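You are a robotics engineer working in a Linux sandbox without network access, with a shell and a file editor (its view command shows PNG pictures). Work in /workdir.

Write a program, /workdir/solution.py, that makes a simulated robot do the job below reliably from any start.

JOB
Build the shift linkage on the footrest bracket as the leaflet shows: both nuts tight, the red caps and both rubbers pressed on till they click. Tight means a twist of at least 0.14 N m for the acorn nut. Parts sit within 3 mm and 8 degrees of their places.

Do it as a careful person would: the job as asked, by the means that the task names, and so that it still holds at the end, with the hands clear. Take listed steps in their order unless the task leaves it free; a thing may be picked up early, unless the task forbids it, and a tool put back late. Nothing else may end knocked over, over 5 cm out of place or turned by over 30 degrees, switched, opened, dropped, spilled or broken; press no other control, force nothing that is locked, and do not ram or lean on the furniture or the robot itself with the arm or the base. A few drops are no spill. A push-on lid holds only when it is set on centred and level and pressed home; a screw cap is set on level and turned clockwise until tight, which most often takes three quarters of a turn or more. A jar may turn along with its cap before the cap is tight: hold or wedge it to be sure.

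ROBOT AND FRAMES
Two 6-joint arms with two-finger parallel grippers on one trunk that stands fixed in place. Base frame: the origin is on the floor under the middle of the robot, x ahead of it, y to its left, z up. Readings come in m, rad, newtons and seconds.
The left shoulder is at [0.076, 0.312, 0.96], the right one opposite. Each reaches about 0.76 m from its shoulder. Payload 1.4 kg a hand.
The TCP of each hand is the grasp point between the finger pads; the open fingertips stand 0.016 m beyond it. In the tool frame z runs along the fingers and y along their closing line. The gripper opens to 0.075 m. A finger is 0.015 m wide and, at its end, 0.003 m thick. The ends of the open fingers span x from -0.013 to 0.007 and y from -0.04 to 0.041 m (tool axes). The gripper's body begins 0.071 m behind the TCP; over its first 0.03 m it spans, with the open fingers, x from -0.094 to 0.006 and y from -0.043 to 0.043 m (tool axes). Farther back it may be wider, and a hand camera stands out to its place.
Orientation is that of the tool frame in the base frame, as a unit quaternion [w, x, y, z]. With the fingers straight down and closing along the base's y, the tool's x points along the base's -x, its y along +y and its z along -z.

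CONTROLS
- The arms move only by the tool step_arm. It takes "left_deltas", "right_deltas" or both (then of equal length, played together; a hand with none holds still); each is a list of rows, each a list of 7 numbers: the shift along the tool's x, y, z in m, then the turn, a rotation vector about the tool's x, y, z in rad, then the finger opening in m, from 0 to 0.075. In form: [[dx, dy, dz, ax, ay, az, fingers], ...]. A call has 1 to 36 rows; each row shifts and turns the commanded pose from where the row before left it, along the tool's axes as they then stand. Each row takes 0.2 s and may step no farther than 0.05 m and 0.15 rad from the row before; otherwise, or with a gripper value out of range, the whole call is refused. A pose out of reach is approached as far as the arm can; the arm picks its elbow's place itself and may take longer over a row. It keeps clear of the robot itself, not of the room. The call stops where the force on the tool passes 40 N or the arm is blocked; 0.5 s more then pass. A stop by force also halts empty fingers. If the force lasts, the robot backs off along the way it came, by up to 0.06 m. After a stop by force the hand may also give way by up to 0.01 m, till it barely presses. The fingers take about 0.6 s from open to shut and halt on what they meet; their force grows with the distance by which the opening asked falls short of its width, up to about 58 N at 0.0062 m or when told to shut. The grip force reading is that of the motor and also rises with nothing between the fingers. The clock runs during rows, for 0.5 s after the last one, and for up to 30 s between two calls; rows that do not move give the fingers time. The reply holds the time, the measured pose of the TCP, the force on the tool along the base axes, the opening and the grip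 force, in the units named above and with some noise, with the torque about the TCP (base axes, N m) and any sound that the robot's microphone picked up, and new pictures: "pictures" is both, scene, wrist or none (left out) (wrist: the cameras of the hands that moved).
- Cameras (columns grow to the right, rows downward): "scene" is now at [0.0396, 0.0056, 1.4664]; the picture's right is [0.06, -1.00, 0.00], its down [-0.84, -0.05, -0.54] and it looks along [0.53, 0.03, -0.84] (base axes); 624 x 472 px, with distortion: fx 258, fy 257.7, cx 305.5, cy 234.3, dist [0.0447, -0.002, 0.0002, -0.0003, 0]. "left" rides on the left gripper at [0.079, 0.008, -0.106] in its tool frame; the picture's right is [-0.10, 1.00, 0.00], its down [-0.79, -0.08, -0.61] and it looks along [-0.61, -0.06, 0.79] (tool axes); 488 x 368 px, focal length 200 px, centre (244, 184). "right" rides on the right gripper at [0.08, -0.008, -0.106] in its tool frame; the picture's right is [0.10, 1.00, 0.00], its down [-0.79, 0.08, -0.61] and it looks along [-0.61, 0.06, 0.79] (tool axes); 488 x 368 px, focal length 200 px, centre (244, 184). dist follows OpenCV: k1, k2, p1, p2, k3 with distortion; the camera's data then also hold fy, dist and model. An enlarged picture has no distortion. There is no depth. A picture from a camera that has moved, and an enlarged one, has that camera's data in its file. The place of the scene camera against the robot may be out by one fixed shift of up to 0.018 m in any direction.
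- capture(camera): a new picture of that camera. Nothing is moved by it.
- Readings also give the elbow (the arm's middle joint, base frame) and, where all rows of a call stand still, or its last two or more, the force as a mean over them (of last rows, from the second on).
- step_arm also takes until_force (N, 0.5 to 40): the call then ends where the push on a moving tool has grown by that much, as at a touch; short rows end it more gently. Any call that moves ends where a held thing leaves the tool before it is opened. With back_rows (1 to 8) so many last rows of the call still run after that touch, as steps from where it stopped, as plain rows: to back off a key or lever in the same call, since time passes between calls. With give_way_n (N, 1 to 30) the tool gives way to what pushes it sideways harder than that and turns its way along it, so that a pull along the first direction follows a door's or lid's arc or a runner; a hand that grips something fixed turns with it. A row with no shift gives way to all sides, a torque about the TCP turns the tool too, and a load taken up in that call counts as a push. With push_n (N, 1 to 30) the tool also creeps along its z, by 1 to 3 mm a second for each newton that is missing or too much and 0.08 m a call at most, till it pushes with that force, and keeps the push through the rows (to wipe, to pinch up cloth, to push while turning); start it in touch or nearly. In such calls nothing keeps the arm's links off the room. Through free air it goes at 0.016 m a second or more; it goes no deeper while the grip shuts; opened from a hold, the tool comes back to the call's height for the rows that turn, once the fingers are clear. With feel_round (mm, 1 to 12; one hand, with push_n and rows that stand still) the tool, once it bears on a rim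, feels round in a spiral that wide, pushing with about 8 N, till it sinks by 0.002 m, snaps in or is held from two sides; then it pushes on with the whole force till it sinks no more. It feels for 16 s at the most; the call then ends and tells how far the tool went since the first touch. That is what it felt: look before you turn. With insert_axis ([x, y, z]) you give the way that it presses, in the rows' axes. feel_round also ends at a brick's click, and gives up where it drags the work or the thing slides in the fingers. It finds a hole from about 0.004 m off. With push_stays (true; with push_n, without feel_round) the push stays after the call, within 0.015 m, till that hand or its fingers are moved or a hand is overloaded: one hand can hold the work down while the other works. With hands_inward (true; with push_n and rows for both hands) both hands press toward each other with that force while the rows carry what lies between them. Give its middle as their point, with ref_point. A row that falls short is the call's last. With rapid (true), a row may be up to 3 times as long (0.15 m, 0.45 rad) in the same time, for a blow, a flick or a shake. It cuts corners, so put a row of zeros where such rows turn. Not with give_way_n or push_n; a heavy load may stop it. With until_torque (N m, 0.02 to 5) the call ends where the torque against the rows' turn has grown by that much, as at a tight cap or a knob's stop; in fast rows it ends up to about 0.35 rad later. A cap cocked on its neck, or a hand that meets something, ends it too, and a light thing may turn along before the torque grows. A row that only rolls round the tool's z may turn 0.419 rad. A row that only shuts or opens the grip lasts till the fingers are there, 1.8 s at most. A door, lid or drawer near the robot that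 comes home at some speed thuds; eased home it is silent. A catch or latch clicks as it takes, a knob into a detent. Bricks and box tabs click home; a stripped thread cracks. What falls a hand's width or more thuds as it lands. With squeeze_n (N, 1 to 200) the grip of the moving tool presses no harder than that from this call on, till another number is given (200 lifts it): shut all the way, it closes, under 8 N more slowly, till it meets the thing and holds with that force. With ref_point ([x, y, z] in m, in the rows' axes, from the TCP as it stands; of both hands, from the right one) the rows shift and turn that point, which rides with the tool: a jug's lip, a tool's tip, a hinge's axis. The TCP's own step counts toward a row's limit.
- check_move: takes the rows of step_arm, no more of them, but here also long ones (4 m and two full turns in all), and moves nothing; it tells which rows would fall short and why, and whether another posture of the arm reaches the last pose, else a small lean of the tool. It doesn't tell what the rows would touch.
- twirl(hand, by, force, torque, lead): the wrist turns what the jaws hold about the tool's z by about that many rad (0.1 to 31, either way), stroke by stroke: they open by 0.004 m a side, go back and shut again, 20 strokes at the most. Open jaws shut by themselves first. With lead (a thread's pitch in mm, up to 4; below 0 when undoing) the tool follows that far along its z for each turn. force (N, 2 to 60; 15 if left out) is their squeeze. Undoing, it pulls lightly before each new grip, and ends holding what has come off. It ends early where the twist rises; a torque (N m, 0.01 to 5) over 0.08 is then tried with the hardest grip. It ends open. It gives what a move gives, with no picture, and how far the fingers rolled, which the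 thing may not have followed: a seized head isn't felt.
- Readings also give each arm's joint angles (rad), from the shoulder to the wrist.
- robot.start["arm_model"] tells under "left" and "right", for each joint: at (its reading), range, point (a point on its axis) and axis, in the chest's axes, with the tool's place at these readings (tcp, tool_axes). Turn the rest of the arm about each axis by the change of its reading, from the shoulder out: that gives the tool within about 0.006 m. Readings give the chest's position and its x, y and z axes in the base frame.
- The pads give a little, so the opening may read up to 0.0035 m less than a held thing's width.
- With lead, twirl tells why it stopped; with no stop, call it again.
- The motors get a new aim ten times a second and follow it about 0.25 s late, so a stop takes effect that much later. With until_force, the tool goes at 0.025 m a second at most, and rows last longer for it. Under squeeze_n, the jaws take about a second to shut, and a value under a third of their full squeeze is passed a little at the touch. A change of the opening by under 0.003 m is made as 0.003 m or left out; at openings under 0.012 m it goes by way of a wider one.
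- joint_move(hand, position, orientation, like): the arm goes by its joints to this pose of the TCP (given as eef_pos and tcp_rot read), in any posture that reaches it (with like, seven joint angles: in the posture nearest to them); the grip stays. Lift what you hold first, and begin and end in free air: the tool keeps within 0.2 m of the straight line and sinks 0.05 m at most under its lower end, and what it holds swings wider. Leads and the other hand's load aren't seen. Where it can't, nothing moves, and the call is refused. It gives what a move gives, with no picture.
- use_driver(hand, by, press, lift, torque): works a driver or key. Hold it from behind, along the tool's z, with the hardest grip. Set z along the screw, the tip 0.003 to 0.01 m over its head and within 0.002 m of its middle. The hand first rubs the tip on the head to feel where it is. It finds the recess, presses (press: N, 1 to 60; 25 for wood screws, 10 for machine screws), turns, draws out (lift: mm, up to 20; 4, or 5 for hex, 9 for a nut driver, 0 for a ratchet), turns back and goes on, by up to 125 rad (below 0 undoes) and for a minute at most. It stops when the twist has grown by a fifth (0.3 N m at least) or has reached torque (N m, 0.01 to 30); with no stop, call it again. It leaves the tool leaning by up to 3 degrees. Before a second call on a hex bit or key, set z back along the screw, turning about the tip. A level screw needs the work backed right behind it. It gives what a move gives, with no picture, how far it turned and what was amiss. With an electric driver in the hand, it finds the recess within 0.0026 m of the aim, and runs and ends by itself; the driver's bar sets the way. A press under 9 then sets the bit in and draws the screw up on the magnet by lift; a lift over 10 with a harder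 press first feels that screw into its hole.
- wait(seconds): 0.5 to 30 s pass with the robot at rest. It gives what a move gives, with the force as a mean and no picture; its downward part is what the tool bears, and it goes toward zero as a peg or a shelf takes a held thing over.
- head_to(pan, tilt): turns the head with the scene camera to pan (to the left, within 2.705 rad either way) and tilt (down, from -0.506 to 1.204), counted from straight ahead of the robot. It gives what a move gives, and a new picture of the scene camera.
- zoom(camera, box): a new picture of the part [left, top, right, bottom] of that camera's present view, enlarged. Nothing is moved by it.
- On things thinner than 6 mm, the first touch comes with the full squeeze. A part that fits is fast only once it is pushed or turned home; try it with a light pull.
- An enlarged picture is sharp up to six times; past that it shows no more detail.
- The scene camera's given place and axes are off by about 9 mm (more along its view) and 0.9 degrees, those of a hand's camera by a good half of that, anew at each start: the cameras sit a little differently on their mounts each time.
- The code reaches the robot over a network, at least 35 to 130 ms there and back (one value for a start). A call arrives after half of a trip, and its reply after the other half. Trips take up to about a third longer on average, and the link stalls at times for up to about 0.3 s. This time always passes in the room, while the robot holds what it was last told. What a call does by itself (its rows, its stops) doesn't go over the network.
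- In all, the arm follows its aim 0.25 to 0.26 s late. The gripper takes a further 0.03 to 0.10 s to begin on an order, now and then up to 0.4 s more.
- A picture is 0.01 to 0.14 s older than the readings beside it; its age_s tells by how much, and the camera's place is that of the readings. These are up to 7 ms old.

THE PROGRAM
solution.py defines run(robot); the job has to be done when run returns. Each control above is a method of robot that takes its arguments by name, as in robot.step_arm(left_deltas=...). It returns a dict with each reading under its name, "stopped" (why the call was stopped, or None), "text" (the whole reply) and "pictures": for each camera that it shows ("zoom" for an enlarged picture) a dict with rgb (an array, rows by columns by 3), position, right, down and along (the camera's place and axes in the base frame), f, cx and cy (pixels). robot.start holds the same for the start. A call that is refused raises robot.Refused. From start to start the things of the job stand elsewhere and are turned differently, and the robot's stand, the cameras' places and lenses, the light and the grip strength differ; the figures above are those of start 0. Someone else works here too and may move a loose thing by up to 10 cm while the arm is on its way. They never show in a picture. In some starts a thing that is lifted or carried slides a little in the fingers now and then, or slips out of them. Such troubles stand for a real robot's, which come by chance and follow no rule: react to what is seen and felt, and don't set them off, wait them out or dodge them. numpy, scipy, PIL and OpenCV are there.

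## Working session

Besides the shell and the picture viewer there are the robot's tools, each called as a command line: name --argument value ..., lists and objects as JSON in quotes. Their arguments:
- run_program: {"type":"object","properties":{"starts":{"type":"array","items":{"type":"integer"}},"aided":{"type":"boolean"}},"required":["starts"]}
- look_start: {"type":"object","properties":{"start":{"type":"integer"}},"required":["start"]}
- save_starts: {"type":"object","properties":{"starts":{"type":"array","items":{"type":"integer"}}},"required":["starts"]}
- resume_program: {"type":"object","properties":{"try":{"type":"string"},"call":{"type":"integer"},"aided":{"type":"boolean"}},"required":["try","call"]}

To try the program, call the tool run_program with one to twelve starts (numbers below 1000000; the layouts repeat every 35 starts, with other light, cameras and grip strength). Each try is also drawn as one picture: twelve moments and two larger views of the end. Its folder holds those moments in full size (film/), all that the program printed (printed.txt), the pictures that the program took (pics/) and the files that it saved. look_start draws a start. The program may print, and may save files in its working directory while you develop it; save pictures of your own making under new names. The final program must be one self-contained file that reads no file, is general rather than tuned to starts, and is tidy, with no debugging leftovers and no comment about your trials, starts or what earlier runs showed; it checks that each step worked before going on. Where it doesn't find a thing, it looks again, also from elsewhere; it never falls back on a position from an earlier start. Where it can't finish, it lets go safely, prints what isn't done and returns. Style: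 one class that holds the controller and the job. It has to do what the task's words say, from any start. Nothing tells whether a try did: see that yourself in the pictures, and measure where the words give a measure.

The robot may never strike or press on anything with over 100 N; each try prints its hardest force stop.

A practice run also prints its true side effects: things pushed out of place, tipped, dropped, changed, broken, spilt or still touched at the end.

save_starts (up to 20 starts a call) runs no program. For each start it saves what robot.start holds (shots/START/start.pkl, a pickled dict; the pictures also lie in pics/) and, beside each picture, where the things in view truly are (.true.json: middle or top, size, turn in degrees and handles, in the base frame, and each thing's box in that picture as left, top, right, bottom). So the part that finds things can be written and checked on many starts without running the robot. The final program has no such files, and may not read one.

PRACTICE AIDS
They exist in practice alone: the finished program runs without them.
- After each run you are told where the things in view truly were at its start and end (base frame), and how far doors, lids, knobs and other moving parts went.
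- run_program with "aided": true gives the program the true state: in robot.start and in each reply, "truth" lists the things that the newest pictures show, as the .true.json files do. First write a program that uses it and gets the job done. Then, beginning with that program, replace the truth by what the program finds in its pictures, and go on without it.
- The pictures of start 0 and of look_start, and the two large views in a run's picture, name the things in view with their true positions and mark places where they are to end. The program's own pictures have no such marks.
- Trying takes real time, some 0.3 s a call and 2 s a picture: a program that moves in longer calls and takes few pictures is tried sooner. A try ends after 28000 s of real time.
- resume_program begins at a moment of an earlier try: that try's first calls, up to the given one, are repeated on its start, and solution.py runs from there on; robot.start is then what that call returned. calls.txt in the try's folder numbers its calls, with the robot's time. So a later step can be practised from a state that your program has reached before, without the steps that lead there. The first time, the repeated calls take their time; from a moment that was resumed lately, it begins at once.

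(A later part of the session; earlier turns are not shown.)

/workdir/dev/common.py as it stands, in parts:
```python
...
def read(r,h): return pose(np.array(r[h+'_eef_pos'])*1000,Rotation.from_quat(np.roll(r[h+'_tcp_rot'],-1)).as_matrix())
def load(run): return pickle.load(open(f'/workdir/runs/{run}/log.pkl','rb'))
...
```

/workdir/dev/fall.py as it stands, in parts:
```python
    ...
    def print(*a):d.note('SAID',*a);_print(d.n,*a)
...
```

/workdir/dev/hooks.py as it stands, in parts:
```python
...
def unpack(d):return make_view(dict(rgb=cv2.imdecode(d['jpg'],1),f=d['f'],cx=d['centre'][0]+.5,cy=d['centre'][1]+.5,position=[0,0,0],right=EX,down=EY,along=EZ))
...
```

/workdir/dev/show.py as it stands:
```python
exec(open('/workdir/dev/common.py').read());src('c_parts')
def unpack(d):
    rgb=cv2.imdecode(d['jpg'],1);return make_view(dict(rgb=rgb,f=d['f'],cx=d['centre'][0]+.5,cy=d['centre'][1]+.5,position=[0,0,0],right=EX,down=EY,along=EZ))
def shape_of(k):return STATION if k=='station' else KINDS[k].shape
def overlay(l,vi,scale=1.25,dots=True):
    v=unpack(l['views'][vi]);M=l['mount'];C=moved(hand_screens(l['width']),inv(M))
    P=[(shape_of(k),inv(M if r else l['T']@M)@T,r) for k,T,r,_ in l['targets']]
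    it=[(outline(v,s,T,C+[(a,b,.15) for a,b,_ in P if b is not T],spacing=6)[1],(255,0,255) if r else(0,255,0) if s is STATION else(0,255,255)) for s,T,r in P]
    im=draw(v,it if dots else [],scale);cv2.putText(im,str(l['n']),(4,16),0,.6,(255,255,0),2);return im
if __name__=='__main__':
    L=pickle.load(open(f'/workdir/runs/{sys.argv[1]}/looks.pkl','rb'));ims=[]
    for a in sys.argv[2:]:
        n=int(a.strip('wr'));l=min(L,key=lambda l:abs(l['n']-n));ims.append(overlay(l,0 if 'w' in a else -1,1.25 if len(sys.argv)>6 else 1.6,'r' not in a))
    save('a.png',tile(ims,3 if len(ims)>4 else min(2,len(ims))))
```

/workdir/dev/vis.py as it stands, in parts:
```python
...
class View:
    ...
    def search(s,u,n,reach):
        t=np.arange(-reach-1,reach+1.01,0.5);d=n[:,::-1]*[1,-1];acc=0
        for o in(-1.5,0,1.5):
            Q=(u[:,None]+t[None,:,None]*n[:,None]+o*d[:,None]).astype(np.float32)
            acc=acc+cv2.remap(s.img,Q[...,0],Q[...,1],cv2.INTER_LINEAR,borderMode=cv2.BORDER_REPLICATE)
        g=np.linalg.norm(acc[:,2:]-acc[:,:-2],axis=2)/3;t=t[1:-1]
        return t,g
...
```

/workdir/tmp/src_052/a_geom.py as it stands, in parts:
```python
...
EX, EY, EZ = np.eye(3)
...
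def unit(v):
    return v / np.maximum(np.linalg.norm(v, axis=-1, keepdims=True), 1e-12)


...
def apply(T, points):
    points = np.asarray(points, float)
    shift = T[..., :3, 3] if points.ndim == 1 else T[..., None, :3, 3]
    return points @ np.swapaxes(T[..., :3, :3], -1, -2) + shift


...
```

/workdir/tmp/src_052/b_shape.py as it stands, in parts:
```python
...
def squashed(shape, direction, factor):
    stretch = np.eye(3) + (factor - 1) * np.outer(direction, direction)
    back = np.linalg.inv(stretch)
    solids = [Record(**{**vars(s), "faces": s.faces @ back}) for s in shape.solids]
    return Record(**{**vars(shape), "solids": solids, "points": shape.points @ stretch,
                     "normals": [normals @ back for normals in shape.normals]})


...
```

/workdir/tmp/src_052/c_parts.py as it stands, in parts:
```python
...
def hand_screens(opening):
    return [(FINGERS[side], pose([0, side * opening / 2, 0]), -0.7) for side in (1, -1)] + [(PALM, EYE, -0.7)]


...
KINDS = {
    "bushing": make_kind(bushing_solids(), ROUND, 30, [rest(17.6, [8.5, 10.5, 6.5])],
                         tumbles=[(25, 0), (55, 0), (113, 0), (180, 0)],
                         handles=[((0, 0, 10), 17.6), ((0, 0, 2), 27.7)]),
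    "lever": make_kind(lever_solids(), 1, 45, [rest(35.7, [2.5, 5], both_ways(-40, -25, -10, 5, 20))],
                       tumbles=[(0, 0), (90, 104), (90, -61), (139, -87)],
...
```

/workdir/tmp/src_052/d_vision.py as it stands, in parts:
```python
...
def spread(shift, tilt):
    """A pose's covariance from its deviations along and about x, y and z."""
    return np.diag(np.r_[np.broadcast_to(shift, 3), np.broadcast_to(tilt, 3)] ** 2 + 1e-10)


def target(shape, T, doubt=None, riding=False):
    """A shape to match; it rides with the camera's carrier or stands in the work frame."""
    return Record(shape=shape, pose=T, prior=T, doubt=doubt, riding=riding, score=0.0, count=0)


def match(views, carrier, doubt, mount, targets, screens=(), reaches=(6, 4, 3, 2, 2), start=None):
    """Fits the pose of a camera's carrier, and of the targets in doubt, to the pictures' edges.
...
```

```bash
cd /workdir; python3 dev/lk.py 052_start46 2040 2145 s | cut -c1-200; grep -n "PICK" runs/052_start46/log.txt | tail -5 | cut -c1-220
```

```text
2041 dz  F  sc0.80 h0.54 [73.6 11.2 108.2] t[-0.6 -0.2] y76.1 sl[0 -0.1 0 -0.1 0 -0.3] T [74 11 129] t1 y252
2045 dz -27,-0 F 1 1 0 w20.5/10 sc0.80 h0.49 [72.9 13.4 79.9] t[-0.6 -0.1] y76.4 sl[0 -0.1 0 -0.1 0 -0.3] T [73 13 101] t1 y252
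2049 dz 1,2 F -2 -1 0 w21.3/15 sc0.78 h0.46 [71.3 15.3 81.2] t[-0.4 0] y76.5 sl[0 -0.1 0 -0.1 0 -0.3] T [72 15 102] t0 y252
2052 dz -2 F -1 -2 1 w21.7/16 sc0.79 h0.47 [71.0 15.1 79.1] t[-0.2 0.1] y76.5 sl[0 -0.1 0 -0.1 0 -0.3] T [72 15 100] t0 y252
2055 dz -2 F -1 -1 0 w21.7/16 sc0.82 h0.48 [72.2 16.2 79.1] t[-0.4 0] y76.5 sl[0 -0.1 0 -0.1 0 -0.3] T [73 16 100] t0 y252
2058 dz -2 F -0 -0 0 w21.7/15 sc0.81 h0.49 [72.4 16.3 79.1] t[-0.4 -0.1] y76.5 sl[0 -0.1 0 -0.1 0 -0.3] T [73 16 100] t0 y252
2061 dz -11 F 1 0 -0 w21.7/16 sc0.79 h0.48 [72.5 15.9 78.6] t[-0.3 -0.1] y76.3 sl[0 -0.1 0 -0.1 0 -0.3] T [73 16 100] t0 y252
2064 dz -11 F -1 -1 2 w21.7/15 sc0.83 h0.49 [72.4 15.6 77.7] t[-0.3 -0.1] y76.2 sl[0 -0.1 0 -0.1 0 -0.3] T [73 15 99] t0 y252
2064 TAP 4 False [2.1 4.9 0.1]
2068 dz 22,5 F 1 -0 0 w21.7/16 sc0.75 h0.46 [70.0 13.2 76.1] t[0 0.4] y76.7 sl[0 -0.1 0 -0.1 0 -0.2] T [70 12 97] t1 y253
2076 dz 5,1,3,-1,-4,-6 F 2 2 -0 w21.7/16 sc0.79 h0.48 [71.6 9.9 82.9] t[-0.6 -0.5] y76.6 sl[0 -0.1 0 -0.3 -0.1 -0.4] T [72 9 104] t0 y253
2084 dz -1,1,4,4,3,1 F -3 -2 -0 w21.7/15 sc0.82 h0.49 [73.7 10.2 83.8] t[-0.1 0] y75.9 sl[0 -0.1 0 -0.3 -0.1 -0.4] T [75 10 105] t0 y252
2090 dz -2,-1,-0,-0 F -1 -1 -1 w21.7/16 sc0.82 h0.50 [70.4 11.5 82.3] t[0 -0.1] y75.6 sl[0 -0.1 0 -0.3 -0.1 -0.4] T [71 11 103] t0 y252
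2093 dz -2 F -1 1 -0 w21.7/15 sc0.81 h0.51 [70.8 11.9 83.0] t[-0.2 -0.3] y75.6 sl[0 -0.1 0 -0.3 -0.1 -0.4] T [72 11 104] t0 y252
2096 dz -2 F -1 -1 -0 w21.7/16 sc0.84 h0.50 [70.9 12.0 83.2] t[-0.2 -0.3] y75.6 sl[0 -0.1 0 -0.3 -0.1 -0.4] T [72 11 104] t0 y252
2099 dz -11 F 1 0 2 w21.7/16 sc0.83 h0.48 [68.6 9.9 77.6] t[0.5 0.5] y75.8 sl[0 -0.1 0 -0.3 -0.1 -0.4] T [70 9 99] t1 y252
2102 dz -2 F -0 0 0 w21.7/16 sc0.83 h0.48 [68.7 9.4 77.6] t[0.5 0.5] y75.7 sl[0 -0.1 0 -0.3 -0.1 -0.4] T [70 9 99] t1 y252
2105 dz -11 F 2 2 0 w21.7/16 sc0.82 h0.48 [69.7 10.2 76.3] t[-0.1 0.1] y75.5 sl[0 -0.1 0 -0.3 -0.1 -0.4] T [71 10 97] t0 y252
2108 dz -11 F -2 -2 4 w21.7/15 sc0.79 h0.49 [70.3 11.0 74.8] t[-0.2 0] y75.6 sl[0 -0.1 0 -0.3 -0.1 -0.4] T [71 10 96] t0 y251
2111 dz -11 F -2 -1 1 w21.7/16 sc0.79 h0.49 [70.5 10.6 74.5] t[-0.1 0] y75.5 sl[0 -0.1 0 -0.3 -0.1 -0.4] T [71 10 96] t0 y251
2114 dz -11 F -1 0 3 w21.7/15 sc0.80 h0.50 [70.4 10.7 74.3] t[-0.2 0.1] y75.5 sl[0 -0.1 0 -0.3 -0.1 -0.4] T [71 10 95] t0 y252
2117 dz -11 F 2 4 3 w21.7/17 sc0.79 h0.52 [70.6 11.2 66.6] t[-1.7 -5.5] y74.9 sl[-1.8 -0.2 3.7 -0.1 -6.6 -0.6] T [71 8 88] t7 y247
2117 TAP 7 True [0.8 1.7 -11.1]
2120 dz -6 F -1 1 4 w21.3/15 sc0.78 h0.49 [70.7 10.6 63.9] t[-0.8 -4.0] y75.3 sl[-1.8 -0.2 3.7 -0.1 -6.6 -0.6] T [71 9 85] t5 y247
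2123 dz -30 F 4 3 6 w21.3/15 sc0.77 h0.47 [70.5 9.7 61.0] t[-1.1 -1.9] y75.3 sl[-1.8 -0.2 3.7 -0.1 -6.6 -0.6] T [71 9 82] t4 y247
2126 dz -30 F 1 3 8 w21.3/15 sc0.64 h0.44 [70.3 7.6 59.2] t[-0.6 -0.5] y75.2 sl[-1.8 -0.2 3.7 -0.1 -6.6 -0.6] T [71 8 80] t4 y247
2129 dz -30 F 4 4 11 w21.3/15 sc0.78 h0.46 [70.2 7.9 56.9] t[-0.7 -0.4] y74.9 sl[-1.8 -0.2 3.7 -0.1 -6.6 -0.6] T [71 8 78] t3 y246
2132 dz -30 F 2 4 11 w21.3/15 sc0.60 h0.46 [69.9 6.6 55.2] t[-0.4 0.4] y74.7 sl[-1.8 -0.2 3.7 -0.1 -6.6 -0.6] T [70 7 75] t3 y246
2135 dz -30 F 7 7 13 w21.3/14 sc0.48 h0.41 [69.5 5.3 51.7] t[-0.4 0.3] y74.3 sl[-1.8 -0.2 3.7 -0.1 -6.6 -0.6] T [70 6 72] t3 y244
2138 dz -28 stopped in row 2 (right hand): the force on the tool passed its limit  F -1 -0 1 w11.0/0 sc0.24 h0.20 [51.0 -19.0 7.3] t[7.5 12.0] y74.1 sl[-1.8 -0.1 2.3 0 0.7 -1.1] T [70 7 63] t1 y192
2139 SAID toe rubber: the toe rubber has slipped out of the fingers
2141 PRESS toe rubber
2144 dz 0,374,70,-139 F -5 2 -0 w0.8/0 sc0.61 tcp[67.5 3.4 122.1] aim 0.0 built 0.00 0.44 0.45 0.00 0.43 0.00 0.41 0.52 0.00 0.58 0.29 lv -2.8/2.6
1034:1303 PICK cap right cost 0.42 direct from [149.6 -295.5 -0.3] z [6.2 -0.0 -7.9] x [-7.9 -0.0 -6.2] place z [6.2 0.1 -7.9] x [-7.9 -0.1 -6.2] open 29.9
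1125:1421 PICK peg rubber right cost 2.95 direct from [-95.9 -402.9 11.5] z [-1.1 -2.9 -9.5] x [-9.7 -1.7 1.6] place z [8.5 4.9 -1.7] x [-1.5 -0.9 -9.8] open 48
1415:1813 PICK peg rubber left cost 1.59 direct from [-77.8 180.4 16.8] z [-4.0 -1.1 -9.1] x [-5.2 -7.9 3.3] place z [9.1 2.4 -3.4] x [-3.3 -0.9 -9.4] open 48
1523:1958 PICK toe rubber left cost 0.43 relay from [97.1 -170.6 9.9] z [6.1 -0.3 -7.9] x [-7.9 0.4 -6.2] place z [3.1 -5.3 -7.9] x [-3.9 6.8 -6.2] open 36
1565:2018 PICK toe rubber right cost 1.55 direct from [-96.5 -249.9 10.4] z [-1.7 3.0 -9.4] x [-4.5 8.2 3.4] place z [2.2 9.1 -3.4] x [-0.8 -3.3 -9.4] open 36
```

```bash
cd /workdir; grep -h "PICK.*rubber" runs/05[02]_*/log.txt runs/04[5-9]_*/log.txt | grep direct | cut -c6-200 | awk '{print}' | sed 's/ x \[[^]]*\]//g' | sort | cut -c1-140
```

```text
PICK peg rubber left cost 0.13 direct from [-91.5 -314.8 16.3] z [-0.6 -3.4 -9.4] place z [2.4 -9.1 -3.4] open 48
PICK peg rubber left cost 0.15 direct from [14.7 -226.1 16.3] z [2.6 -2.2 -9.4] place z [-0.0 -9.4 -3.4] open 48
PICK peg rubber left cost 0.16 direct from [-78.1 -241.7 16.4] z [0.5 -3.4 -9.4] place z [-0.0 -9.4 -3.4] open 48
PICK peg rubber left cost 0.22 direct from [2.7 -241.1 16.4] z [1.8 -2.9 -9.4] place z [2.4 -9.1 -3.4] open 48
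PICK peg rubber left cost 0.27 direct from [-91.4 -242.9 16.6] z [-0.6 -3.4 -9.4] place z [-0.0 -9.4 -3.4] open 48
PICK peg rubber left cost 0.27 direct from [16.2 -288.6 16.8] z [4.8 -1.4 -8.6] place z [2.2 -8.4 -5.0] open 48
PICK peg rubber left cost 0.27 direct from [16.2 -288.7 16.5] z [4.8 -1.4 -8.6] place z [2.2 -8.4 -5.0] open 48
PICK peg rubber left cost 0.27 direct from [22.7 100.8 26.1] z [5.0 0.0 -8.7] place z [5.0 0.0 -8.7] open 48
PICK peg rubber left cost 0.3 direct from [-78.6 -243.3 16.6] z [0.6 -3.4 -9.4] place z [-0.0 -9.4 -3.4] open 48
PICK peg rubber left cost 0.41 direct from [-77.0 -243.5 16.5] z [0.9 -4.9 -8.7] place z [-0.0 -8.7 -5.0] open 48
PICK peg rubber left cost 1.59 direct from [-77.8 180.4 16.8] z [-4.0 -1.1 -9.1] place z [9.1 2.4 -3.4] open 48
PICK peg rubber left cost 2.29 direct from [150.8 -297.9 19.3] z [6.7 -4.3 -6.1] place z [3.5 6.1 -7.1] open 48
PICK peg rubber right cost 0.63 direct from [-41.1 -161.8 16.4] z [-2.5 4.3 -8.7] place z [8.7 0.0 -5.0] open 48
PICK peg rubber right cost 0.66 direct from [-94.9 -158.3 16.3] z [-0.6 3.4 -9.4] place z [9.1 2.4 -3.4] open 48
PICK peg rubber right cost 0.67 direct from [154.2 -308.4 1.2] z [7.1 0.0 -7.1] place z [5.0 5.0 -7.1] open 48
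PICK peg rubber right cost 0.7 direct from [154.2 -308.4 1.2] z [7.1 0.0 -7.1] place z [5.0 5.0 -7.1] open 48
PICK peg rubber right cost 0.72 direct from [-26.0 -226.2 16.5] z [-0.7 3.4 -9.4] place z [9.1 2.4 -3.4] open 48
PICK peg rubber right cost 1.01 direct from [149.3 -214.7 17.0] z [2.5 4.9 -8.4] place z [6.1 6.1 -5.0] open 48
PICK peg rubber right cost 1.11 direct from [150.4 -215.0 15.5] z [2.5 4.9 -8.4] place z [6.1 6.1 -5.0] open 48
PICK peg rubber right cost 2.13 direct from [122.7 -296.5 18.8] z [3.7 -4.5 -8.1] place z [9.4 0.0 -3.4] open 48
PICK peg rubber right cost 2.82 direct from [-83.6 -386.6 12.9] z [-0.9 -2.9 -9.5] place z [9.8 0.0 -1.7] open 48
PICK peg rubber right cost 2.87 direct from [-135.8 -352.1 13.2] z [-2.1 -2.2 -9.5] place z [9.8 0.0 -1.7] open 48
PICK peg rubber right cost 2.9 direct from [-84.1 -386.2 13.4] z [-0.9 -2.9 -9.5] place z [9.8 0.0 -1.7] open 48
PICK peg rubber right cost 2.95 direct from [-95.9 -402.9 11.5] z [-1.1 -2.9 -9.5] place z [8.5 4.9 -1.7] open 48
PICK peg rubber right cost 3.95 direct from [150.2 -290.8 15.9] z [5.2 -2.6 -8.1] place z [8.1 4.7 -3.4] open 41
PICK toe rubber left cost 1.34 direct from [-68.1 -212.0 10.5] z [5.5 -4.5 -7.1] place z [3.4 6.2 -7.1] open 36
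PICK toe rubber right cost 0.41 direct from [-87.6 -247.0 10.4] z [-0.9 4.9 -8.7] place z [0.3 8.7 -5.0] open 36
PICK toe rubber right cost 0.54 direct from [-89.3 -248.8 10.5] z [-1.3 4.8 -8.7] place z [-0.0 8.7 -5.0] open 36
PICK toe rubber right cost 0.56 direct from [-100.0 -248.8 10.5] z [-2.4 4.4 -8.7] place z [0.1 8.7 -5.0] open 36
PICK toe rubber right cost 0.59 direct from [105.0 -190.8 0.3] z [7.1 0.0 -7.1] place z [6.1 3.6 -7.1] open 36
PICK toe rubber right cost 0.61 direct from [8.3 -161.9 10.1] z [-1.1 4.9 -8.7] place z [-0.1 8.7 -5.0] open 36
PICK toe rubber right cost 0.63 direct from [-88.5 -249.6 10.5] z [-0.8 4.9 -8.7] place z [-0.2 8.7 -5.0] open 36
PICK toe rubber right cost 0.63 direct from [54.0 -290.8 10.4] z [1.0 -4.9 -8.7] place z [0.3 8.7 -5.0] open 36
PICK toe rubber right cost 0.9 direct from [-89.3 -248.8 10.4] z [-0.8 4.9 -8.7] place z [0.2 8.7 -5.0] open 36
PICK toe rubber right cost 0.92 direct from [-95.7 -250.4 10.5] z [-2.1 4.5 -8.7] place z [2.1 8.4 -5.0] open 36
PICK toe rubber right cost 1.16 direct from [-67.6 -218.6 10.5] z [3.8 -3.2 -8.7] place z [2.4 8.3 -5.0] open 36
PICK toe rubber right cost 1.28 direct from [-87.6 -250.4 10.4] z [-0.9 4.9 -8.7] place z [1.9 8.4 -5.0] open 36
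PICK toe rubber right cost 1.29 direct from [-82.8 -295.0 10.4] z [0.6 -3.4 -9.4] place z [2.0 9.2 -3.4] open 36
PICK toe rubber right cost 1.32 direct from [-67.0 -214.5 10.5] z [4.0 -3.0 -8.7] place z [2.0 8.4 -5.0] open 36
PICK toe rubber right cost 1.37 direct from [-74.7 -221.2 10.5] z [3.9 -3.2 -8.7] place z [2.4 8.3 -5.0] open 36
PICK toe rubber right cost 1.38 direct from [-95.6 -253.7 10.5] z [-1.7 3.0 -9.4] place z [2.0 9.2 -3.4] open 36
PICK toe rubber right cost 1.55 direct from [-96.5 -249.9 10.4] z [-1.7 3.0 -9.4] place z [2.2 9.1 -3.4] open 36
PICK toe rubber right cost 1.57 direct from [-79.9 -186.6 10.4] z [2.1 4.5 -8.7] place z [0.2 8.7 -5.0] open 36
PICK toe rubber right cost 2.09 direct from [75.7 -236.9 10.8] z [6.1 -3.6 -7.1] place z [0.0 7.1 -7.1] open 36
```

```bash
cd /workdir; cat > tmp/q8.py <<'E'
import re,glob,sys
for f in sorted(glob.glob('/workdir/runs/05[02]_*/log.txt')):
    on=None
    for l in open(f):
        if m:=re.search(r'PLACE (.*rubber)',l):on=f[14:25]+' '+m[1][:3];seq=[];first=None
        elif on and (m:=re.search(r'look sc .* aim (\S+) .*held (\S+) slid .* at \[(.*?)\]',l)):
            seq.append(f"{float(m[3].split()[2])-(26 if 'peg' in on else 42):.0f}/{float(m[1]):.0f}")
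        elif on and (m:=re.search(r'TAP (\d+) (\w+)',l)):
            if m[2]=='False':on+=f' x{seq[-1]}';seq=[]
            else:seq=seq[-6:]+['|']
        elif on and re.search('BUILT|SAID',l):print(on,' '.join(seq),'SAID' if 'SAID' in l else '');on=None
E
python3 tmp/q8.py
```

```text
050_start13 peg 84/2 82/3 80/3 78/3 77/11 65/8 | 58/8 50/7 46/10 41/12 35/28 28/42 20/54 12/52 
050_start13 toe x32/19 40/-1 37/-1 34/-1 32/-1 29/-2 27/-2 | 21/-0 14/-0 8/0 
050_start17 peg x78/21 79/2 79/4 78/13 78/22 78/31 62/26 | 46/16 36/14 27/11 26/17 14/32 
050_start17 toe x35/16 37/-4 36/-2 34/-2 32/-1 29/4 26/3 | 20/5 15/6 8/7 
050_start18 peg 84/-0 82/0 80/1 78/2 73/-1 71/-1 | 68/3 62/11 55/18 45/16 36/14 28/13 22/14 14/13 
050_start18 toe 34/-1 31/-2 29/-1 29/6 29/12 26/17 | 17/15 13/18 9/18 
050_start19 peg 81/-0 79/0 79/2 77/8 76/13 68/11 | 60/11 51/10 41/8 35/8 27/7 21/8 13/6 
050_start19 toe 38/-2 35/-2 32/-2 31/-2 29/-0 27/0 | 21/1 15/1 8/2 
050_start6/ peg 82/-2 78/-1 78/-1 76/0 76/3 68/4 | 58/2 51/2 SAID
050_start6/ peg 84/4 84/4 81/4 79/4 75/3 71/1 | 68/5 65/15 64/27 64/38 64/49 
050_start6/ toe 37/0 34/0 34/2 33/4 30/8 24/11 | 17/11 10/10 5/8 
050_start8/ peg 83/2 81/2 79/3 78/4 73/2 72/3 | 71/8 60/15 52/13 43/11 38/13 29/11 21/11 16/11 13/11 
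050_start8/ toe 38/-2 37/-0 35/-1 33/0 33/2 27/5 | 19/5 9/3 7/2 
052_start35 peg 82/-4 82/-1 80/-1 78/8 74/16 67/12 | 58/10 46/5 38/5 29/3 22/3 13/1 
052_start35 toe 39/-13 39/-10 40/-6 34/-4 29/-5 23/-10 | 23/-2 11/11 4/8 
052_start36 peg 82/0 80/1 78/4 74/4 73/6 68/3 | 62/4 56/5 51/7 45/14 37/13 28/11 20/11 15/11 
052_start36 toe 38/-2 40/2 34/3 34/5 31/9 27/8 | 19/6 9/5 8/6 
052_start37 peg 79/1 77/1 76/3 76/5 76/15 71/21 | 60/17 52/16 45/17 38/16 33/18 25/18 17/17 16/18 
052_start37 toe 36/-1 35/-0 34/2 34/4 32/10 26/11 | 17/10 11/11 6/8 
052_start38 peg 82/0 80/1 78/2 80/2 78/6 72/5 | 66/6 57/4 51/6 44/5 35/4 28/4 21/4 14/3 
052_start38 toe 38/-2 37/-1 36/0 34/1 34/2 27/3 | 19/2 13/5 8/3 
052_start40 peg x78/11 83/-0 81/1 81/3 82/7 74/5 71/4 | 65/5 57/4 50/4 42/3 36/4 30/4 24/5 17/5 15/6 
052_start40 toe 38/-4 35/1 35/7 33/14 32/20 23/19 | 16/18 8/18 
052_start42 peg x82/6 80/3 80/7 80/11 80/14 79/18 68/12 | 60/11 50/9 43/8 34/7 28/8 22/9 14/8 
052_start42 toe 38/-2 34/-2 32/-2 30/-3 29/-1 26/-1 | 21/0 14/1 8/0 
052_start44 peg x79/21 x78/59 x78/30 x78/30 x74/104 78/1 77/2 76/4 76/13 75/21 62/17 | 58/20 54/23 50/46 34/56 13/43 
052_start44 toe 39/-1 38/-6 38/-3 38/-1 31/2 27/0 | 19/-0 14/1 7/0 
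052_start46 peg x79/28 x77/77 x79/47 x77/52 76/63 75/75 74/87 74/99 73/110 72/121 | 71/127 70/161 66/193 76/0 
052_start46 peg 83/-2 81/-2 80/0 78/6 76/11 70/11 | 61/10 52/8 42/6 31/2 22/1 12/-1 
052_start46 toe x36/21 36/6 34/16 33/24 32/33 32/43 25/46 | 22/48 19/72 17/93 15/114 13/132 10/146 -35/0 SAID
```

```bash
cd /workdir; python3 dev/lk.py 052_start46 1421 1620 s | cut -c1-175 | sed 's/sc0\.//; s/ F [-0-9 ]* w/ w/' | awk 'NR<14 || /TAP/ || prev ~ /TAP/ {print} {prev=$0}' ; echo;  grep -n "PICK peg" runs/052_start44/log.txt | cut -c1-200
```

```text
1421 SURVEY peg 1.61 t0.44 toe 1.53 t0.26 lever 2.2 shift arm 2.2
1421 TRUTH lev[11.0 31.0 54.0]t1y2 was[-4.0 41.0 43.0]t0 arm[-23.0 -100.0 42.0]t0y2 rod[-50.0 -31.0 45.0]t0 nut[-4.0 40.0 54.0]t0 nut[-4.0 -100.0 54.0]t0 cap[-49.0 39.0 57.0]t
1421 PICK peg rubber right cost 2.95 direct from [-95.9 -402.9 11.5] z [-1.1 -2.9 -9.5] x [-9.7 -1.7 1.6] place z [8.5 4.9 -1.7] x [-1.5 -0.9 -9.8] open 48
1424 dz -255 w48.3/0 57 tcp[-46.0 -375.2 69.2] aim 0.0 built 0.00 0.00 0.00 0.00 0.00 0.00 0.00 0.00 0.00 lv 2.2/2.2 peg rubber 0.72 at [-97.9 -403.8 11.7] 9.6
1429 dz -18 w48.3/0 59 tcp[-41.2 -378.8 51.1] aim 1.0 built 0.00 0.00 0.00 0.00 0.00 0.00 0.00 0.00 0.00 lv 2.2/2.2 peg rubber 0.71 at [-97.9 -403.8 11.9] 9.5
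1432 dz 0 w48.3/0 63 tcp[-45.5 -382.2 46.5] aim -2.8 built 0.00 0.00 0.00 0.00 0.00 0.00 0.00 0.00 0.00 lv 2.2/2.2 peg rubber 0.68 at [-98.0 -403.7 11.6] 8.9
1436 dz -16,-4 w48.3/0 57 tcp[-41.7 -386.8 30.0] aim 0.5 built 0.00 0.00 0.00 0.00 0.00 0.00 0.00 0.00 0.00 lv 2.2/2.2 peg rubber 0.71 at [-98.0 -403.9 11.7] 8.7
1439 dz -8 w48.3/0 53 tcp[-41.7 -389.3 20.8] aim 0.1 built 0.00 0.00 0.00 0.00 0.00 0.00 0.00 0.00 0.00 lv 2.2/2.2 peg rubber 0.70 at [-97.9 -404.0 11.6] 8.6
1442 dz 0 {'squeeze_n': 20} w29.3/17 54 tcp[-43.8 -390.6 19.5] aim -1.5 built 0.00 0.00 0.00 0.00 0.00 0.00 0.00 0.00 0.00 lv 2.2/2.2 peg rubber 0.49 at [-98.3 -40
1445 dz 25 w29.3/16 59 h0.51 [-99.0 -405.5 30.7] t[55.9 12.6] y-64.9 sl[0 -0.2 -0.3 0.1 -0.3 0.2] T [-54 -395 31] t90 y193
1445 PLACE peg rubber
1448 dz 318 w29.3/16 32 h0.37 [16.6 95.5 129.3] t[1.7 1.5] y44.2 sl[0.6 -0.3 -1.7 0.9 1.1 0] T [20 98 172] t1 y227
1451 dz -20 w29.3/17 78 h0.41 [19.7 99.3 109.4] t[-0.3 0] y44.3 sl[0.6 -0.3 -1.7 0.9 1.1 0] T [22 101 153] t1 y227
1466 TAP 4 False [-2.8 -2.0 -1.7]
1470 dz 29,7 w29.3/17 62 h0.41 [17.1 97.2 104.7] t[0.5 1.0] y41.8 sl[0.7 -0.1 -6.8 2.7 6.4 0.1] T [23 102 149] t1 y228
1516 TAP 7 False [-2.5 -1.2 -3.4]
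1520 dz 80,6 w29.3/17 45 h0.36 [16.0 98.9 107.6] t[1.9 0.6] y41.1 sl[0.7 -0.1 -10.5 3.4 10.7 0.1] T [28 104 149] t1 y228
1565 TAP 5 False [-1.5 1.3 -1.8]
1569 dz 49,6 w29.3/16 64 h0.32 [19.5 98.1 107.3] t[1.0 0.9] y40.5 sl[0.4 -0.1 -11.3 3.5 11.9 0.1] T [29 106 150] t1 y228
1612 TAP 5 False [1.8 -2.7 -3.9]
1616 dz 54,8 w29.3/17 80 h0.39 [17.2 96.1 105.0] t[2.6 2.1] y39.7 sl[0.6 -0.1 -11.5 3.7 11.6 0.1] T [27 104 149] t2 y227

1326:1701 PICK peg rubber right cost 2.82 direct from [-83.6 -386.6 12.9] z [-0.9 -2.9 -9.5] x [-9.6 -2.4 1.6] place z [9.8 0.0 -1.7] x [-1.7 0.0 -9.8] open 48
```

```bash
cd /workdir; python3 dev/show.py 052_start46 1442 1445 1451 1451w 1470 1616; cp tmp/a.png tmp/b.png; python3 dev/lk.py 052_start44 1720 1990 s | cut -c1-175 | sed 's/sc0\.//; s/ F [-0-9 ]* w/ w/' | awk 'NR<8 || /TAP/ || prev ~ /TAP/ {print} {prev=$0}' | cut -c1-170
```

```text
1720 dz  F  46 tcp[] aim -5.7 built 0.00 0.00 0.00 0.00 0.00 0.00 0.00 0.00 0.00 lv -1.4/-0.9 peg rubber 0.70 at [-83.6 -387.1 13.2] 14.9
1723 dz 1 w47.8/0 60 tcp[-30.6 -368.6 23.0] aim -5.0 built 0.00 0.00 0.00 0.00 0.00 0.00 0.00 0.00 0.00 lv -1.4/-0.9 peg rubber 0.47 at [-83.4 -387.2 13.2] 14.8
1729 dz -0,-1,-1,-1 w47.8/0 49 tcp[-28.8 -367.9 23.5] aim -1.0 built 0.00 0.00 0.00 0.00 0.00 0.00 0.00 0.00 0.00 lv -1.4/-0.9 peg rubber 0.71 at [-83.5 -387.0 1
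1732 dz 0 {'squeeze_n': 20} w29.6/16 53 tcp[-28.9 -369.6 22.0] aim -2.2 built 0.00 0.00 0.00 0.00 0.00 0.00 0.00 0.00 0.00 lv -1.4/-0.9 peg rubber 0.53 at [-83.3
1735 dz 25 w29.6/16 54 h0.53 [-86.3 -388.9 32.3] t[55.1 15.7] y-155.2 sl[0.1 -1.8 0 -0.1 0.1 0.2] T [-44 -376 30] t91 y196
1735 PLACE peg rubber
1738 dz 319 w29.4/16 42 h0.36 [19.2 99.5 131.3] t[-0.5 1.4] y15.2 sl[4.1 -3.0 1.5 0.1 -0.6 0.1] T [24 100 175] t3 y201
1768 TAP 4 False [1.1 0.5 -1.9]
1772 dz 21,8 w29.4/16 85 h0.36 [20.0 99.4 105.0] t[-0.6 0.4] y14.5 sl[3.9 -3.4 1.9 0.9 -0.9 -0.2] T [27 100 150] t2 y201
1807 TAP 7 False [0.7 -1.5 -2.0]
1811 dz 61,6 w29.4/17 76 h0.37 [16.9 98.5 108.7] t[1.7 0.2] y13.5 sl[4.2 -3.5 0.1 1.3 1.2 -0.3] T [27 99 149] t0 y200
1840 TAP 5 False [2.2 -0.3 -2.8]
1844 dz 31,8 w29.4/17 87 h0.40 [24.6 99.2 105.3] t[1.3 -0.1] y12.5 sl[4.9 -3.5 -2.0 1.9 2.8 -0.2] T [29 99 150] t2 y200
1880 TAP 5 False [1.1 0.9 -2.0]
1884 dz 30,7 w29.4/17 87 h0.37 [24.3 100.0 104.5] t[-0.2 -0.3] y12.3 sl[4.8 -3.4 -1.8 2.3 2.8 -0.1] T [24 100 150] t3 y200
1953 TAP 12 False [-1.5 -1.0 -6.8]
1957 dz 109,8 w29.4/17 82 h0.37 [18.6 99.0 104.5] t[-0.3 0.3] y11.0 sl[4.5 -3.3 -1.3 2.4 2.6 0] T [22 100 150] t3 y199
```

View /workdir/tmp/b.png

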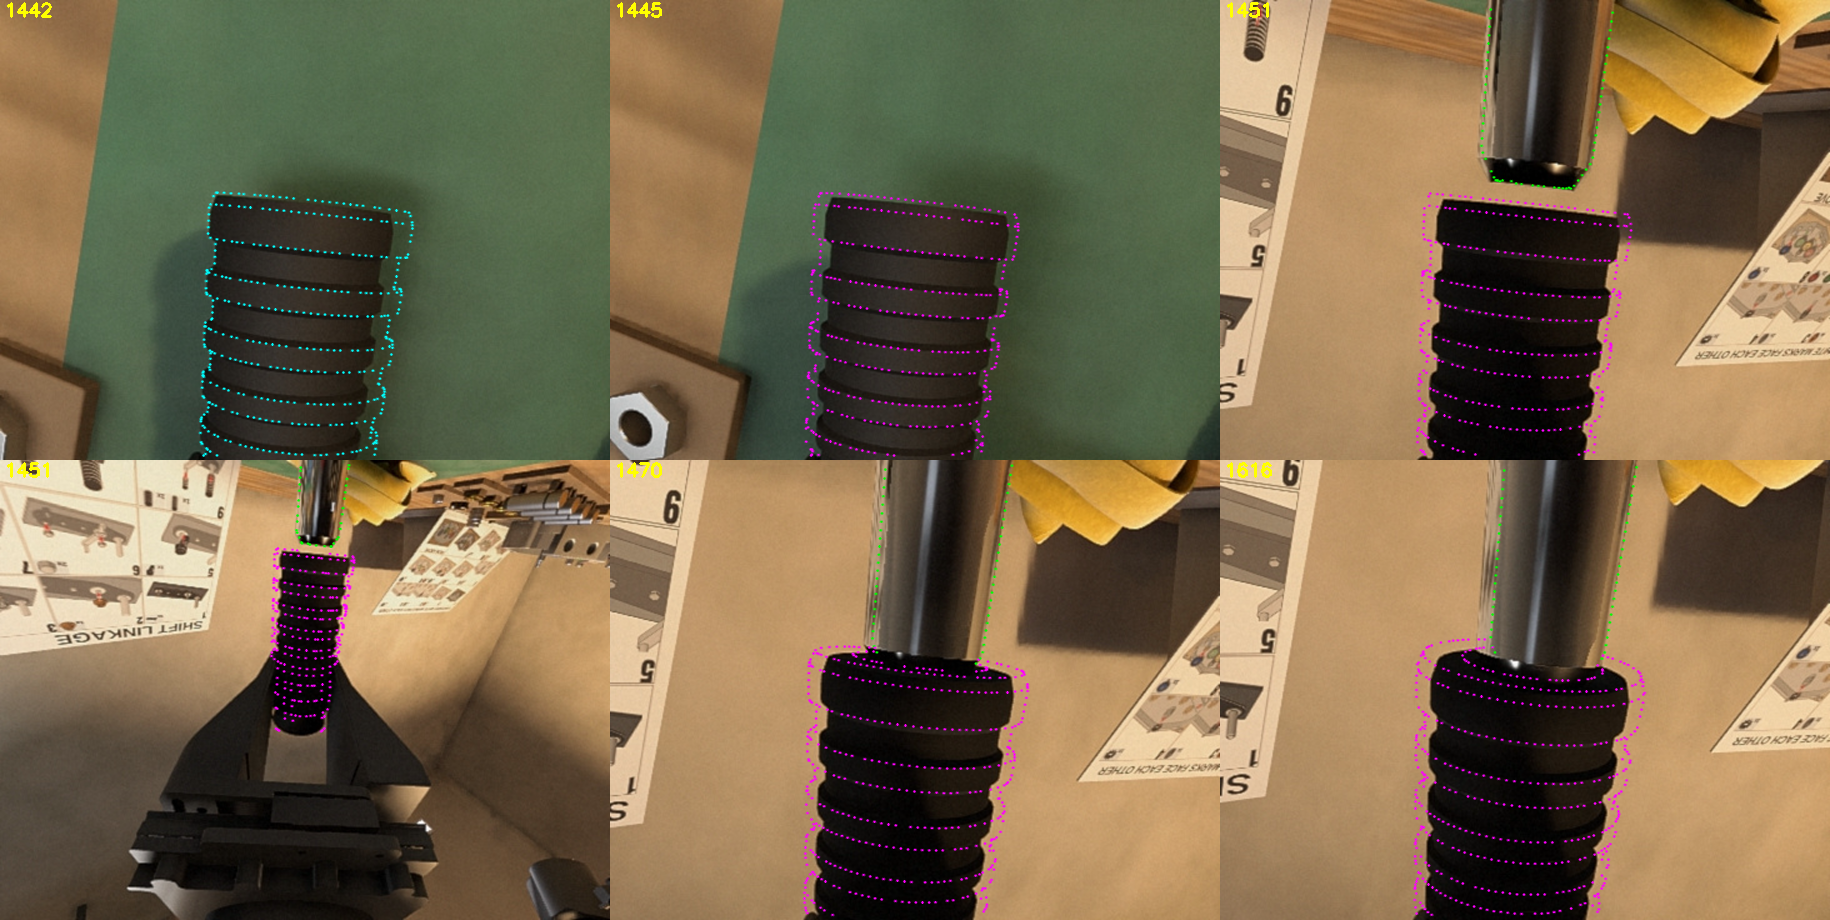

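```bash
cd /workdir; sed -n '/^def squashed/,/^def /p' src/b_shape.py | head -14; cat > tmp/q9.py <<'E'
import re,glob,sys,numpy as np
for f in sorted(glob.glob('/workdir/runs/05[02]_*/log.txt')):
    on=None
    for l in open(f):
        if m:=re.search(r' w (\S+)/(\d+)',l):w=m[1]+'/'+m[2]
        if m:=re.search(r'PICK.*rubber.* z \[(.*?)\] x .*place z \[(.*?)\]',l):z=np.array(m[2].split(),float);z[2]=0;z/=np.linalg.norm(z)+1e-9;zz=m[2]
        if m:=re.search(r'PLACE (.*rubber)',l):on=f[14:25]+' '+m[1][:3];k=0
        elif on and (m:=re.search(r'^ *(\d+) .*held (\S+) slid \[(.*?)\] at \[(.*?)\] tilt \[(.*?)\].*TRUE \[(.*?)\]',l)):
            k+=1
            if k==2:
                at,t,T=(np.array(m[i].split(),float) for i in(4,5,6));h=43.6 if 'peg' in on else 21.5
                e=T-(at+np.r_[np.radians(t)*h,h]);print(on,m[1],'w',w,'sc',m[2],f'far {e@z:.1f} side {np.cross(z,e)[2]:.1f} z {e[2]:.1f}','| place z',zz,'| slid',m[3]);on=None
E
python3 tmp/q9.py
```

```text
def squashed(shape, direction, factor):
    stretch = np.eye(3) + (factor - 1) * np.outer(direction, direction)
    back = np.linalg.inv(stretch)
    solids = [Record(**{**vars(s), "faces": s.faces @ back}) for s in shape.solids]
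    return Record(**{**vars(shape), "solids": solids, "points": shape.points @ stretch,
                     "normals": [normals @ back for normals in shape.normals]})


def hidden(shape, eye, points, slack=0.15):
050_start13 peg 1277 w 30.0/16 sc 0.43 far 1.1 side -0.5 z -0.5 | place z 5.0 5.0 -7.1 | slid 2.5 -0.1 -4.0 2.0 0.8 1.9
050_start13 toe 1469 w 21.3/18 sc 0.52 far 0.0 side 0.5 z -0.5 | place z 0.3 8.7 -5.0 | slid 0.0 0.1 0.0 -0.2 -0.2 -0.0
050_start17 peg 1288 w 29.5/16 sc 0.38 far 2.3 side 0.3 z -0.6 | place z 9.8 0.0 -1.7 | slid 0.3 -0.4 -0.9 0.5 0.8 0.1
050_start17 toe 1523 w 21.6/16 sc 0.62 far -0.4 side 0.0 z 0.2 | place z 2.0 8.4 -5.0 | slid -0.1 0.1 -0.0 0.1 -0.2 0.2
050_start18 peg 1274 w 30.3/16 sc 0.58 far -0.1 side -0.7 z -1.4 | place z -0.0 -9.4 -3.4 | slid 0.9 -0.1 -0.9 -0.1 -0.2 0.1
050_start18 toe 1494 w 21.5/15 sc 0.51 far -1.0 side -0.1 z -0.6 | place z 0.1 8.7 -5.0 | slid -0.1 0.2 0.1 0.0 -0.5 0.2
050_start19 peg 1496 w 30.8/16 sc 0.56 far -0.1 side 1.6 z -0.6 | place z 8.7 0.0 -5.0 | slid -0.6 -0.0 1.4 0.0 -1.2 -0.0
050_start19 toe 1625 w 20.5/10 sc 0.57 far 0.2 side 0.4 z -0.1 | place z 0.2 8.7 -5.0 | slid 0.3 0.1 -0.2 0.0 0.9 -0.1
050_start6/ peg 1467 w 30.2/16 sc 0.48 far -3.7 side 2.5 z -1.9 | place z 9.1 2.4 -3.4 | slid -0.5 0.2 1.6 0.1 -2.1 0.3
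050_start6/ peg 1546 w 33.2/16 sc 0.36 far 3.0 side -0.6 z -2.1 | place z 5.0 0.0 -8.7 | slid 1.8 -0.3 -4.0 1.1 -5.4 0.4
050_start6/ toe 1757 w 20.4/10 sc 0.61 far -0.9 side -0.0 z -0.6 | place z 2.1 8.4 -5.0 | slid 0.5 0.1 0.2 0.1 -0.2 0.2
050_start8/ peg 1245 w 31.2/16 sc 0.68 far 1.1 side 1.4 z -3.5 | place z -0.0 -8.7 -5.0 | slid 1.3 -0.1 -1.2 -0.0 0.2 0.1
050_start8/ toe 1426 w 20.7/11 sc 0.60 far -0.4 side -0.5 z -0.3 | place z 2.0 9.2 -3.4 | slid -0.1 0.1 0.1 0.0 -0.5 0.1
052_start35 peg 1295 w 29.7/17 sc 0.36 far 1.8 side 0.5 z -0.9 | place z 8.1 4.7 -3.4 | slid -0.3 -0.0 1.0 0.5 -0.9 0.1
052_start35 toe 1466 w 21.6/16 sc 0.58 far -0.2 side -0.2 z 0.3 | place z 1.9 8.4 -5.0 | slid 0.1 0.1 -0.0 -0.2 -0.1 -0.0
052_start36 peg 1216 w 30.8/16 sc 0.51 far 1.1 side -0.8 z -3.6 | place z -0.0 -9.4 -3.4 | slid 1.1 0.1 0.9 -0.0 0.9 0.1
052_start36 toe 1412 w 21.6/19 sc 0.52 far -0.1 side 0.3 z -0.6 | place z -0.0 8.7 -5.0 | slid 0.1 -0.1 -0.1 -0.1 0.2 -0.2
052_start37 peg 1307 w 29.5/16 sc 0.25 far -0.6 side -0.2 z 0.4 | place z 6.1 6.1 -5.0 | slid 0.8 -0.2 -1.4 0.5 0.9 0.0
052_start37 toe 1504 w 21.6/15 sc 0.45 far -1.3 side -0.9 z -0.4 | place z 0.2 8.7 -5.0 | slid 0.2 0.3 -0.4 0.1 1.0 0.6
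052_start38 peg 1414 w 31.3/16 sc 0.53 far -0.5 side -1.6 z -1.1 | place z -0.0 -9.4 -3.4 | slid 1.1 -0.0 -2.4 -0.2 0.3 0.1
052_start38 toe 1611 w 21.5/16 sc 0.58 far -0.2 side -0.3 z -0.3 | place z -0.2 8.7 -5.0 | slid 0.1 0.1 0.0 -0.1 -0.0 0.0
052_start40 peg 1193 w 30.4/16 sc 0.50 far 1.3 side 0.1 z -1.7 | place z 2.4 -9.1 -3.4 | slid 0.4 0.0 -0.6 0.0 0.2 0.0
052_start40 toe 1424 w 20.2/12 sc 0.51 far -1.3 side -0.1 z -0.8 | place z 0.3 8.7 -5.0 | slid -0.1 0.1 0.2 0.1 -0.5 0.1
052_start42 peg 1473 w 30.1/16 sc 0.53 far -0.1 side -0.4 z -2.4 | place z -0.0 -9.4 -3.4 | slid 0.8 -0.0 -0.3 0.2 0.2 0.1
052_start42 toe 1663 w 21.3/18 sc 0.54 far -0.2 side -0.4 z -0.5 | place z -0.1 8.7 -5.0 | slid -0.0 0.1 0.0 0.4 -0.4 0.3
052_start44 peg 1743 w 29.4/16 sc 0.36 far 5.5 side 0.6 z 0.1 | place z 9.8 0.0 -1.7 | slid 4.1 -3.0 1.5 0.1 -0.6 0.1
052_start44 toe 2151 w 20.5/10 sc 0.50 far -1.1 side -0.6 z -0.1 | place z 2.4 8.3 -5.0 | slid -0.3 -2.6 0.3 -0.1 -0.8 1.1
052_start46 peg 1451 w 29.3/17 sc 0.41 far 3.0 side 0.2 z 0.0 | place z 8.5 4.9 -1.7 | slid 0.6 -0.3 -1.7 0.9 1.1 0.0
052_start46 peg 1844 w 29.3/16 sc 0.35 far 1.3 side -0.2 z -3.1 | place z 9.1 2.4 -3.4 | slid 0.3 0.5 -0.6 -0.8 0.1 -0.1
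052_start46 toe 2045 w 20.5/10 sc 0.49 far -0.3 side -0.4 z -0.4 | place z 2.2 9.1 -3.4 | slid -0.0 -0.1 -0.0 -0.1 -0.0 -0.3
```

```bash
cd /workdir; cat > tmp/q10.py <<'E'
__name__='x';exec(open('/workdir/dev/ff.py').read())
import re,glob
jobs=[]
for f in sorted(glob.glob('/workdir/runs/05[02]_*/log.txt')):
    on=None
    for l in open(f):
        if m:=re.search(r'PLACE (.*rubber)',l):on=m[1];k=0
        elif on and (m:=re.search(r'^ *(\d+) .*held (\S+) slid \[(.*?)\] at \[(.*?)\] tilt \[(.*?)\].*TRUE \[(.*?)\]',l)):
            k+=1
            if k==2:
                if on==sys.argv[2]+' rubber':jobs.append((f[14:25].strip('/'),int(m[1]),on,np.array(m[6].split(),float)))
                on=None
for run,n,kind,true in jobs[int(sys.argv[1])::2]:
    l=[l for l in pickle.load(open(f'/workdir/runs/{run}/looks.pkl','rb')) if l['n']==n][0]
    V=[unpack(v) for v in l['views']];P=[t for t in l['targets'] if t[2]][0][1];K=KINDS[kind];h=K.shape.points[:,2].max()/2
    sight=unit(l['T'][:3,:3]@(P[:3,3]-l['mount'][:3,3]));res=[]
    for extra in (0,.6,1.2,1.8,2.4,3):
      for bulge in (0,.5,1):
        f=min((l['width']+extra)/K.soft,1);d=P[1,:3];s=squashed(squashed(K.shape,d,f),unit(np.cross(d,EZ)),1+bulge*(1-f))
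        t=target(s,P,spread((4,1,4),(.02,.06,.03)),riding=True)
        match(V,l['T'],spread(0,0),l['mount'],[t],hand_screens(l['width']),(8,6,4,3,2,2))
        e=true-apply(l['T']@t.pose,h*EZ);res.append((t.score,extra,bulge,e@sight))
    res.sort(reverse=True)
    print(run,f"w {l['width']:.1f}",' '.join(f'{s:.2f}(+{x} b{b} far{e:.1f})' for s,x,b,e in res[:4]+[r for r in res if r[1]==0==r[2]]),flush=True)
E
for k in 0 1; do OMP_NUM_THREADS=1 python3 tmp/q10.py $k peg > tmp/o$k & done; wait; cat tmp/o0 tmp/o1
```

```text
050_start13 w 30.0 0.46(+0.6 b1 far-1.4) 0.45(+0 b0.5 far0.1) 0.45(+0.6 b0.5 far-0.8) 0.44(+1.2 b1 far-2.6) 0.44(+0 b0 far1.3)
050_start18 w 30.3 0.59(+0 b0 far1.8) 0.57(+0.6 b0 far0.4) 0.57(+0.6 b0.5 far-0.6) 0.56(+0 b0.5 far1.6) 0.59(+0 b0 far1.8)
050_start6 w 30.2 0.49(+0.6 b0.5 far-4.4) 0.48(+0 b0 far-3.0) 0.48(+0.6 b1 far-4.8) 0.48(+0.6 b0 far-4.0) 0.48(+0 b0 far-3.0)
050_start8 w 31.2 0.69(+0 b0 far4.2) 0.68(+0.6 b0 far3.4) 0.68(+0.6 b0.5 far1.6) 0.67(+1.2 b0.5 far1.4) 0.69(+0 b0 far4.2)
052_start36 w 30.8 0.51(+0 b0 far3.4) 0.49(+0.6 b0.5 far1.2) 0.48(+1.2 b1 far-0.4) 0.48(+0.6 b0 far2.0) 0.51(+0 b0 far3.4)
052_start38 w 31.3 0.60(+0 b0 far2.6) 0.60(+0.6 b1 far-0.0) 0.59(+0 b0.5 far2.0) 0.59(+0.6 b0.5 far0.5) 0.60(+0 b0 far2.6)
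052_start42 w 30.1 0.54(+0 b0 far2.7) 0.52(+0.6 b0 far1.5) 0.52(+0.6 b0.5 far0.5) 0.51(+1.8 b1 far-1.9) 0.54(+0 b0 far2.7)
052_start46 w 29.3 0.56(+1.8 b0.5 far0.0) 0.55(+1.8 b1 far0.1) 0.53(+1.8 b0 far0.0) 0.51(+1.2 b0 far2.2) 0.44(+0 b0 far3.6)
050_start17 w 29.5 0.55(+1.8 b1 far-0.1) 0.54(+1.8 b0.5 far0.0) 0.53(+1.8 b0 far0.2) 0.50(+2.4 b1 far-1.4) 0.41(+0 b0 far4.3)
050_start19 w 30.8 0.59(+0 b0.5 far-0.6) 0.59(+0 b1 far-1.0) 0.58(+0 b0 far-0.0) 0.56(+0.6 b1 far-1.7) 0.58(+0 b0 far-0.0)
050_start6 w 33.2 0.37(+0 b1 far3.2) 0.37(+0 b0 far3.6) 0.37(+0 b0.5 far3.4) 0.36(+0.6 b1 far2.7) 0.37(+0 b0 far3.6)
052_start35 w 29.7 0.47(+1.8 b0.5 far-0.5) 0.47(+1.2 b1 far-0.5) 0.46(+1.2 b0 far0.5) 0.46(+1.8 b0 far-0.3) 0.37(+0 b0 far1.5)
052_start37 w 29.5 0.36(+1.2 b1 far-2.1) 0.35(+1.2 b0.5 far-1.7) 0.34(+1.8 b0 far-3.6) 0.34(+1.2 b0 far-1.2) 0.29(+0 b0 far0.9)
052_start40 w 30.4 0.51(+0 b0 far2.6) 0.50(+0.6 b0.5 far0.1) 0.49(+0.6 b0 far1.0) 0.48(+1.2 b0.5 far-1.2) 0.51(+0 b0 far2.6)
052_start44 w 29.4 0.52(+2.4 b0.5 far0.9) 0.51(+2.4 b1 far0.6) 0.50(+2.4 b0 far1.2) 0.49(+1.8 b0.5 far2.7) 0.35(+0 b0 far6.2)
052_start46 w 29.3 0.43(+1.2 b0 far1.3) 0.42(+1.2 b1 far0.6) 0.42(+1.2 b0.5 far1.0) 0.41(+1.8 b0.5 far-1.2) 0.35(+0 b0 far2.4)
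```

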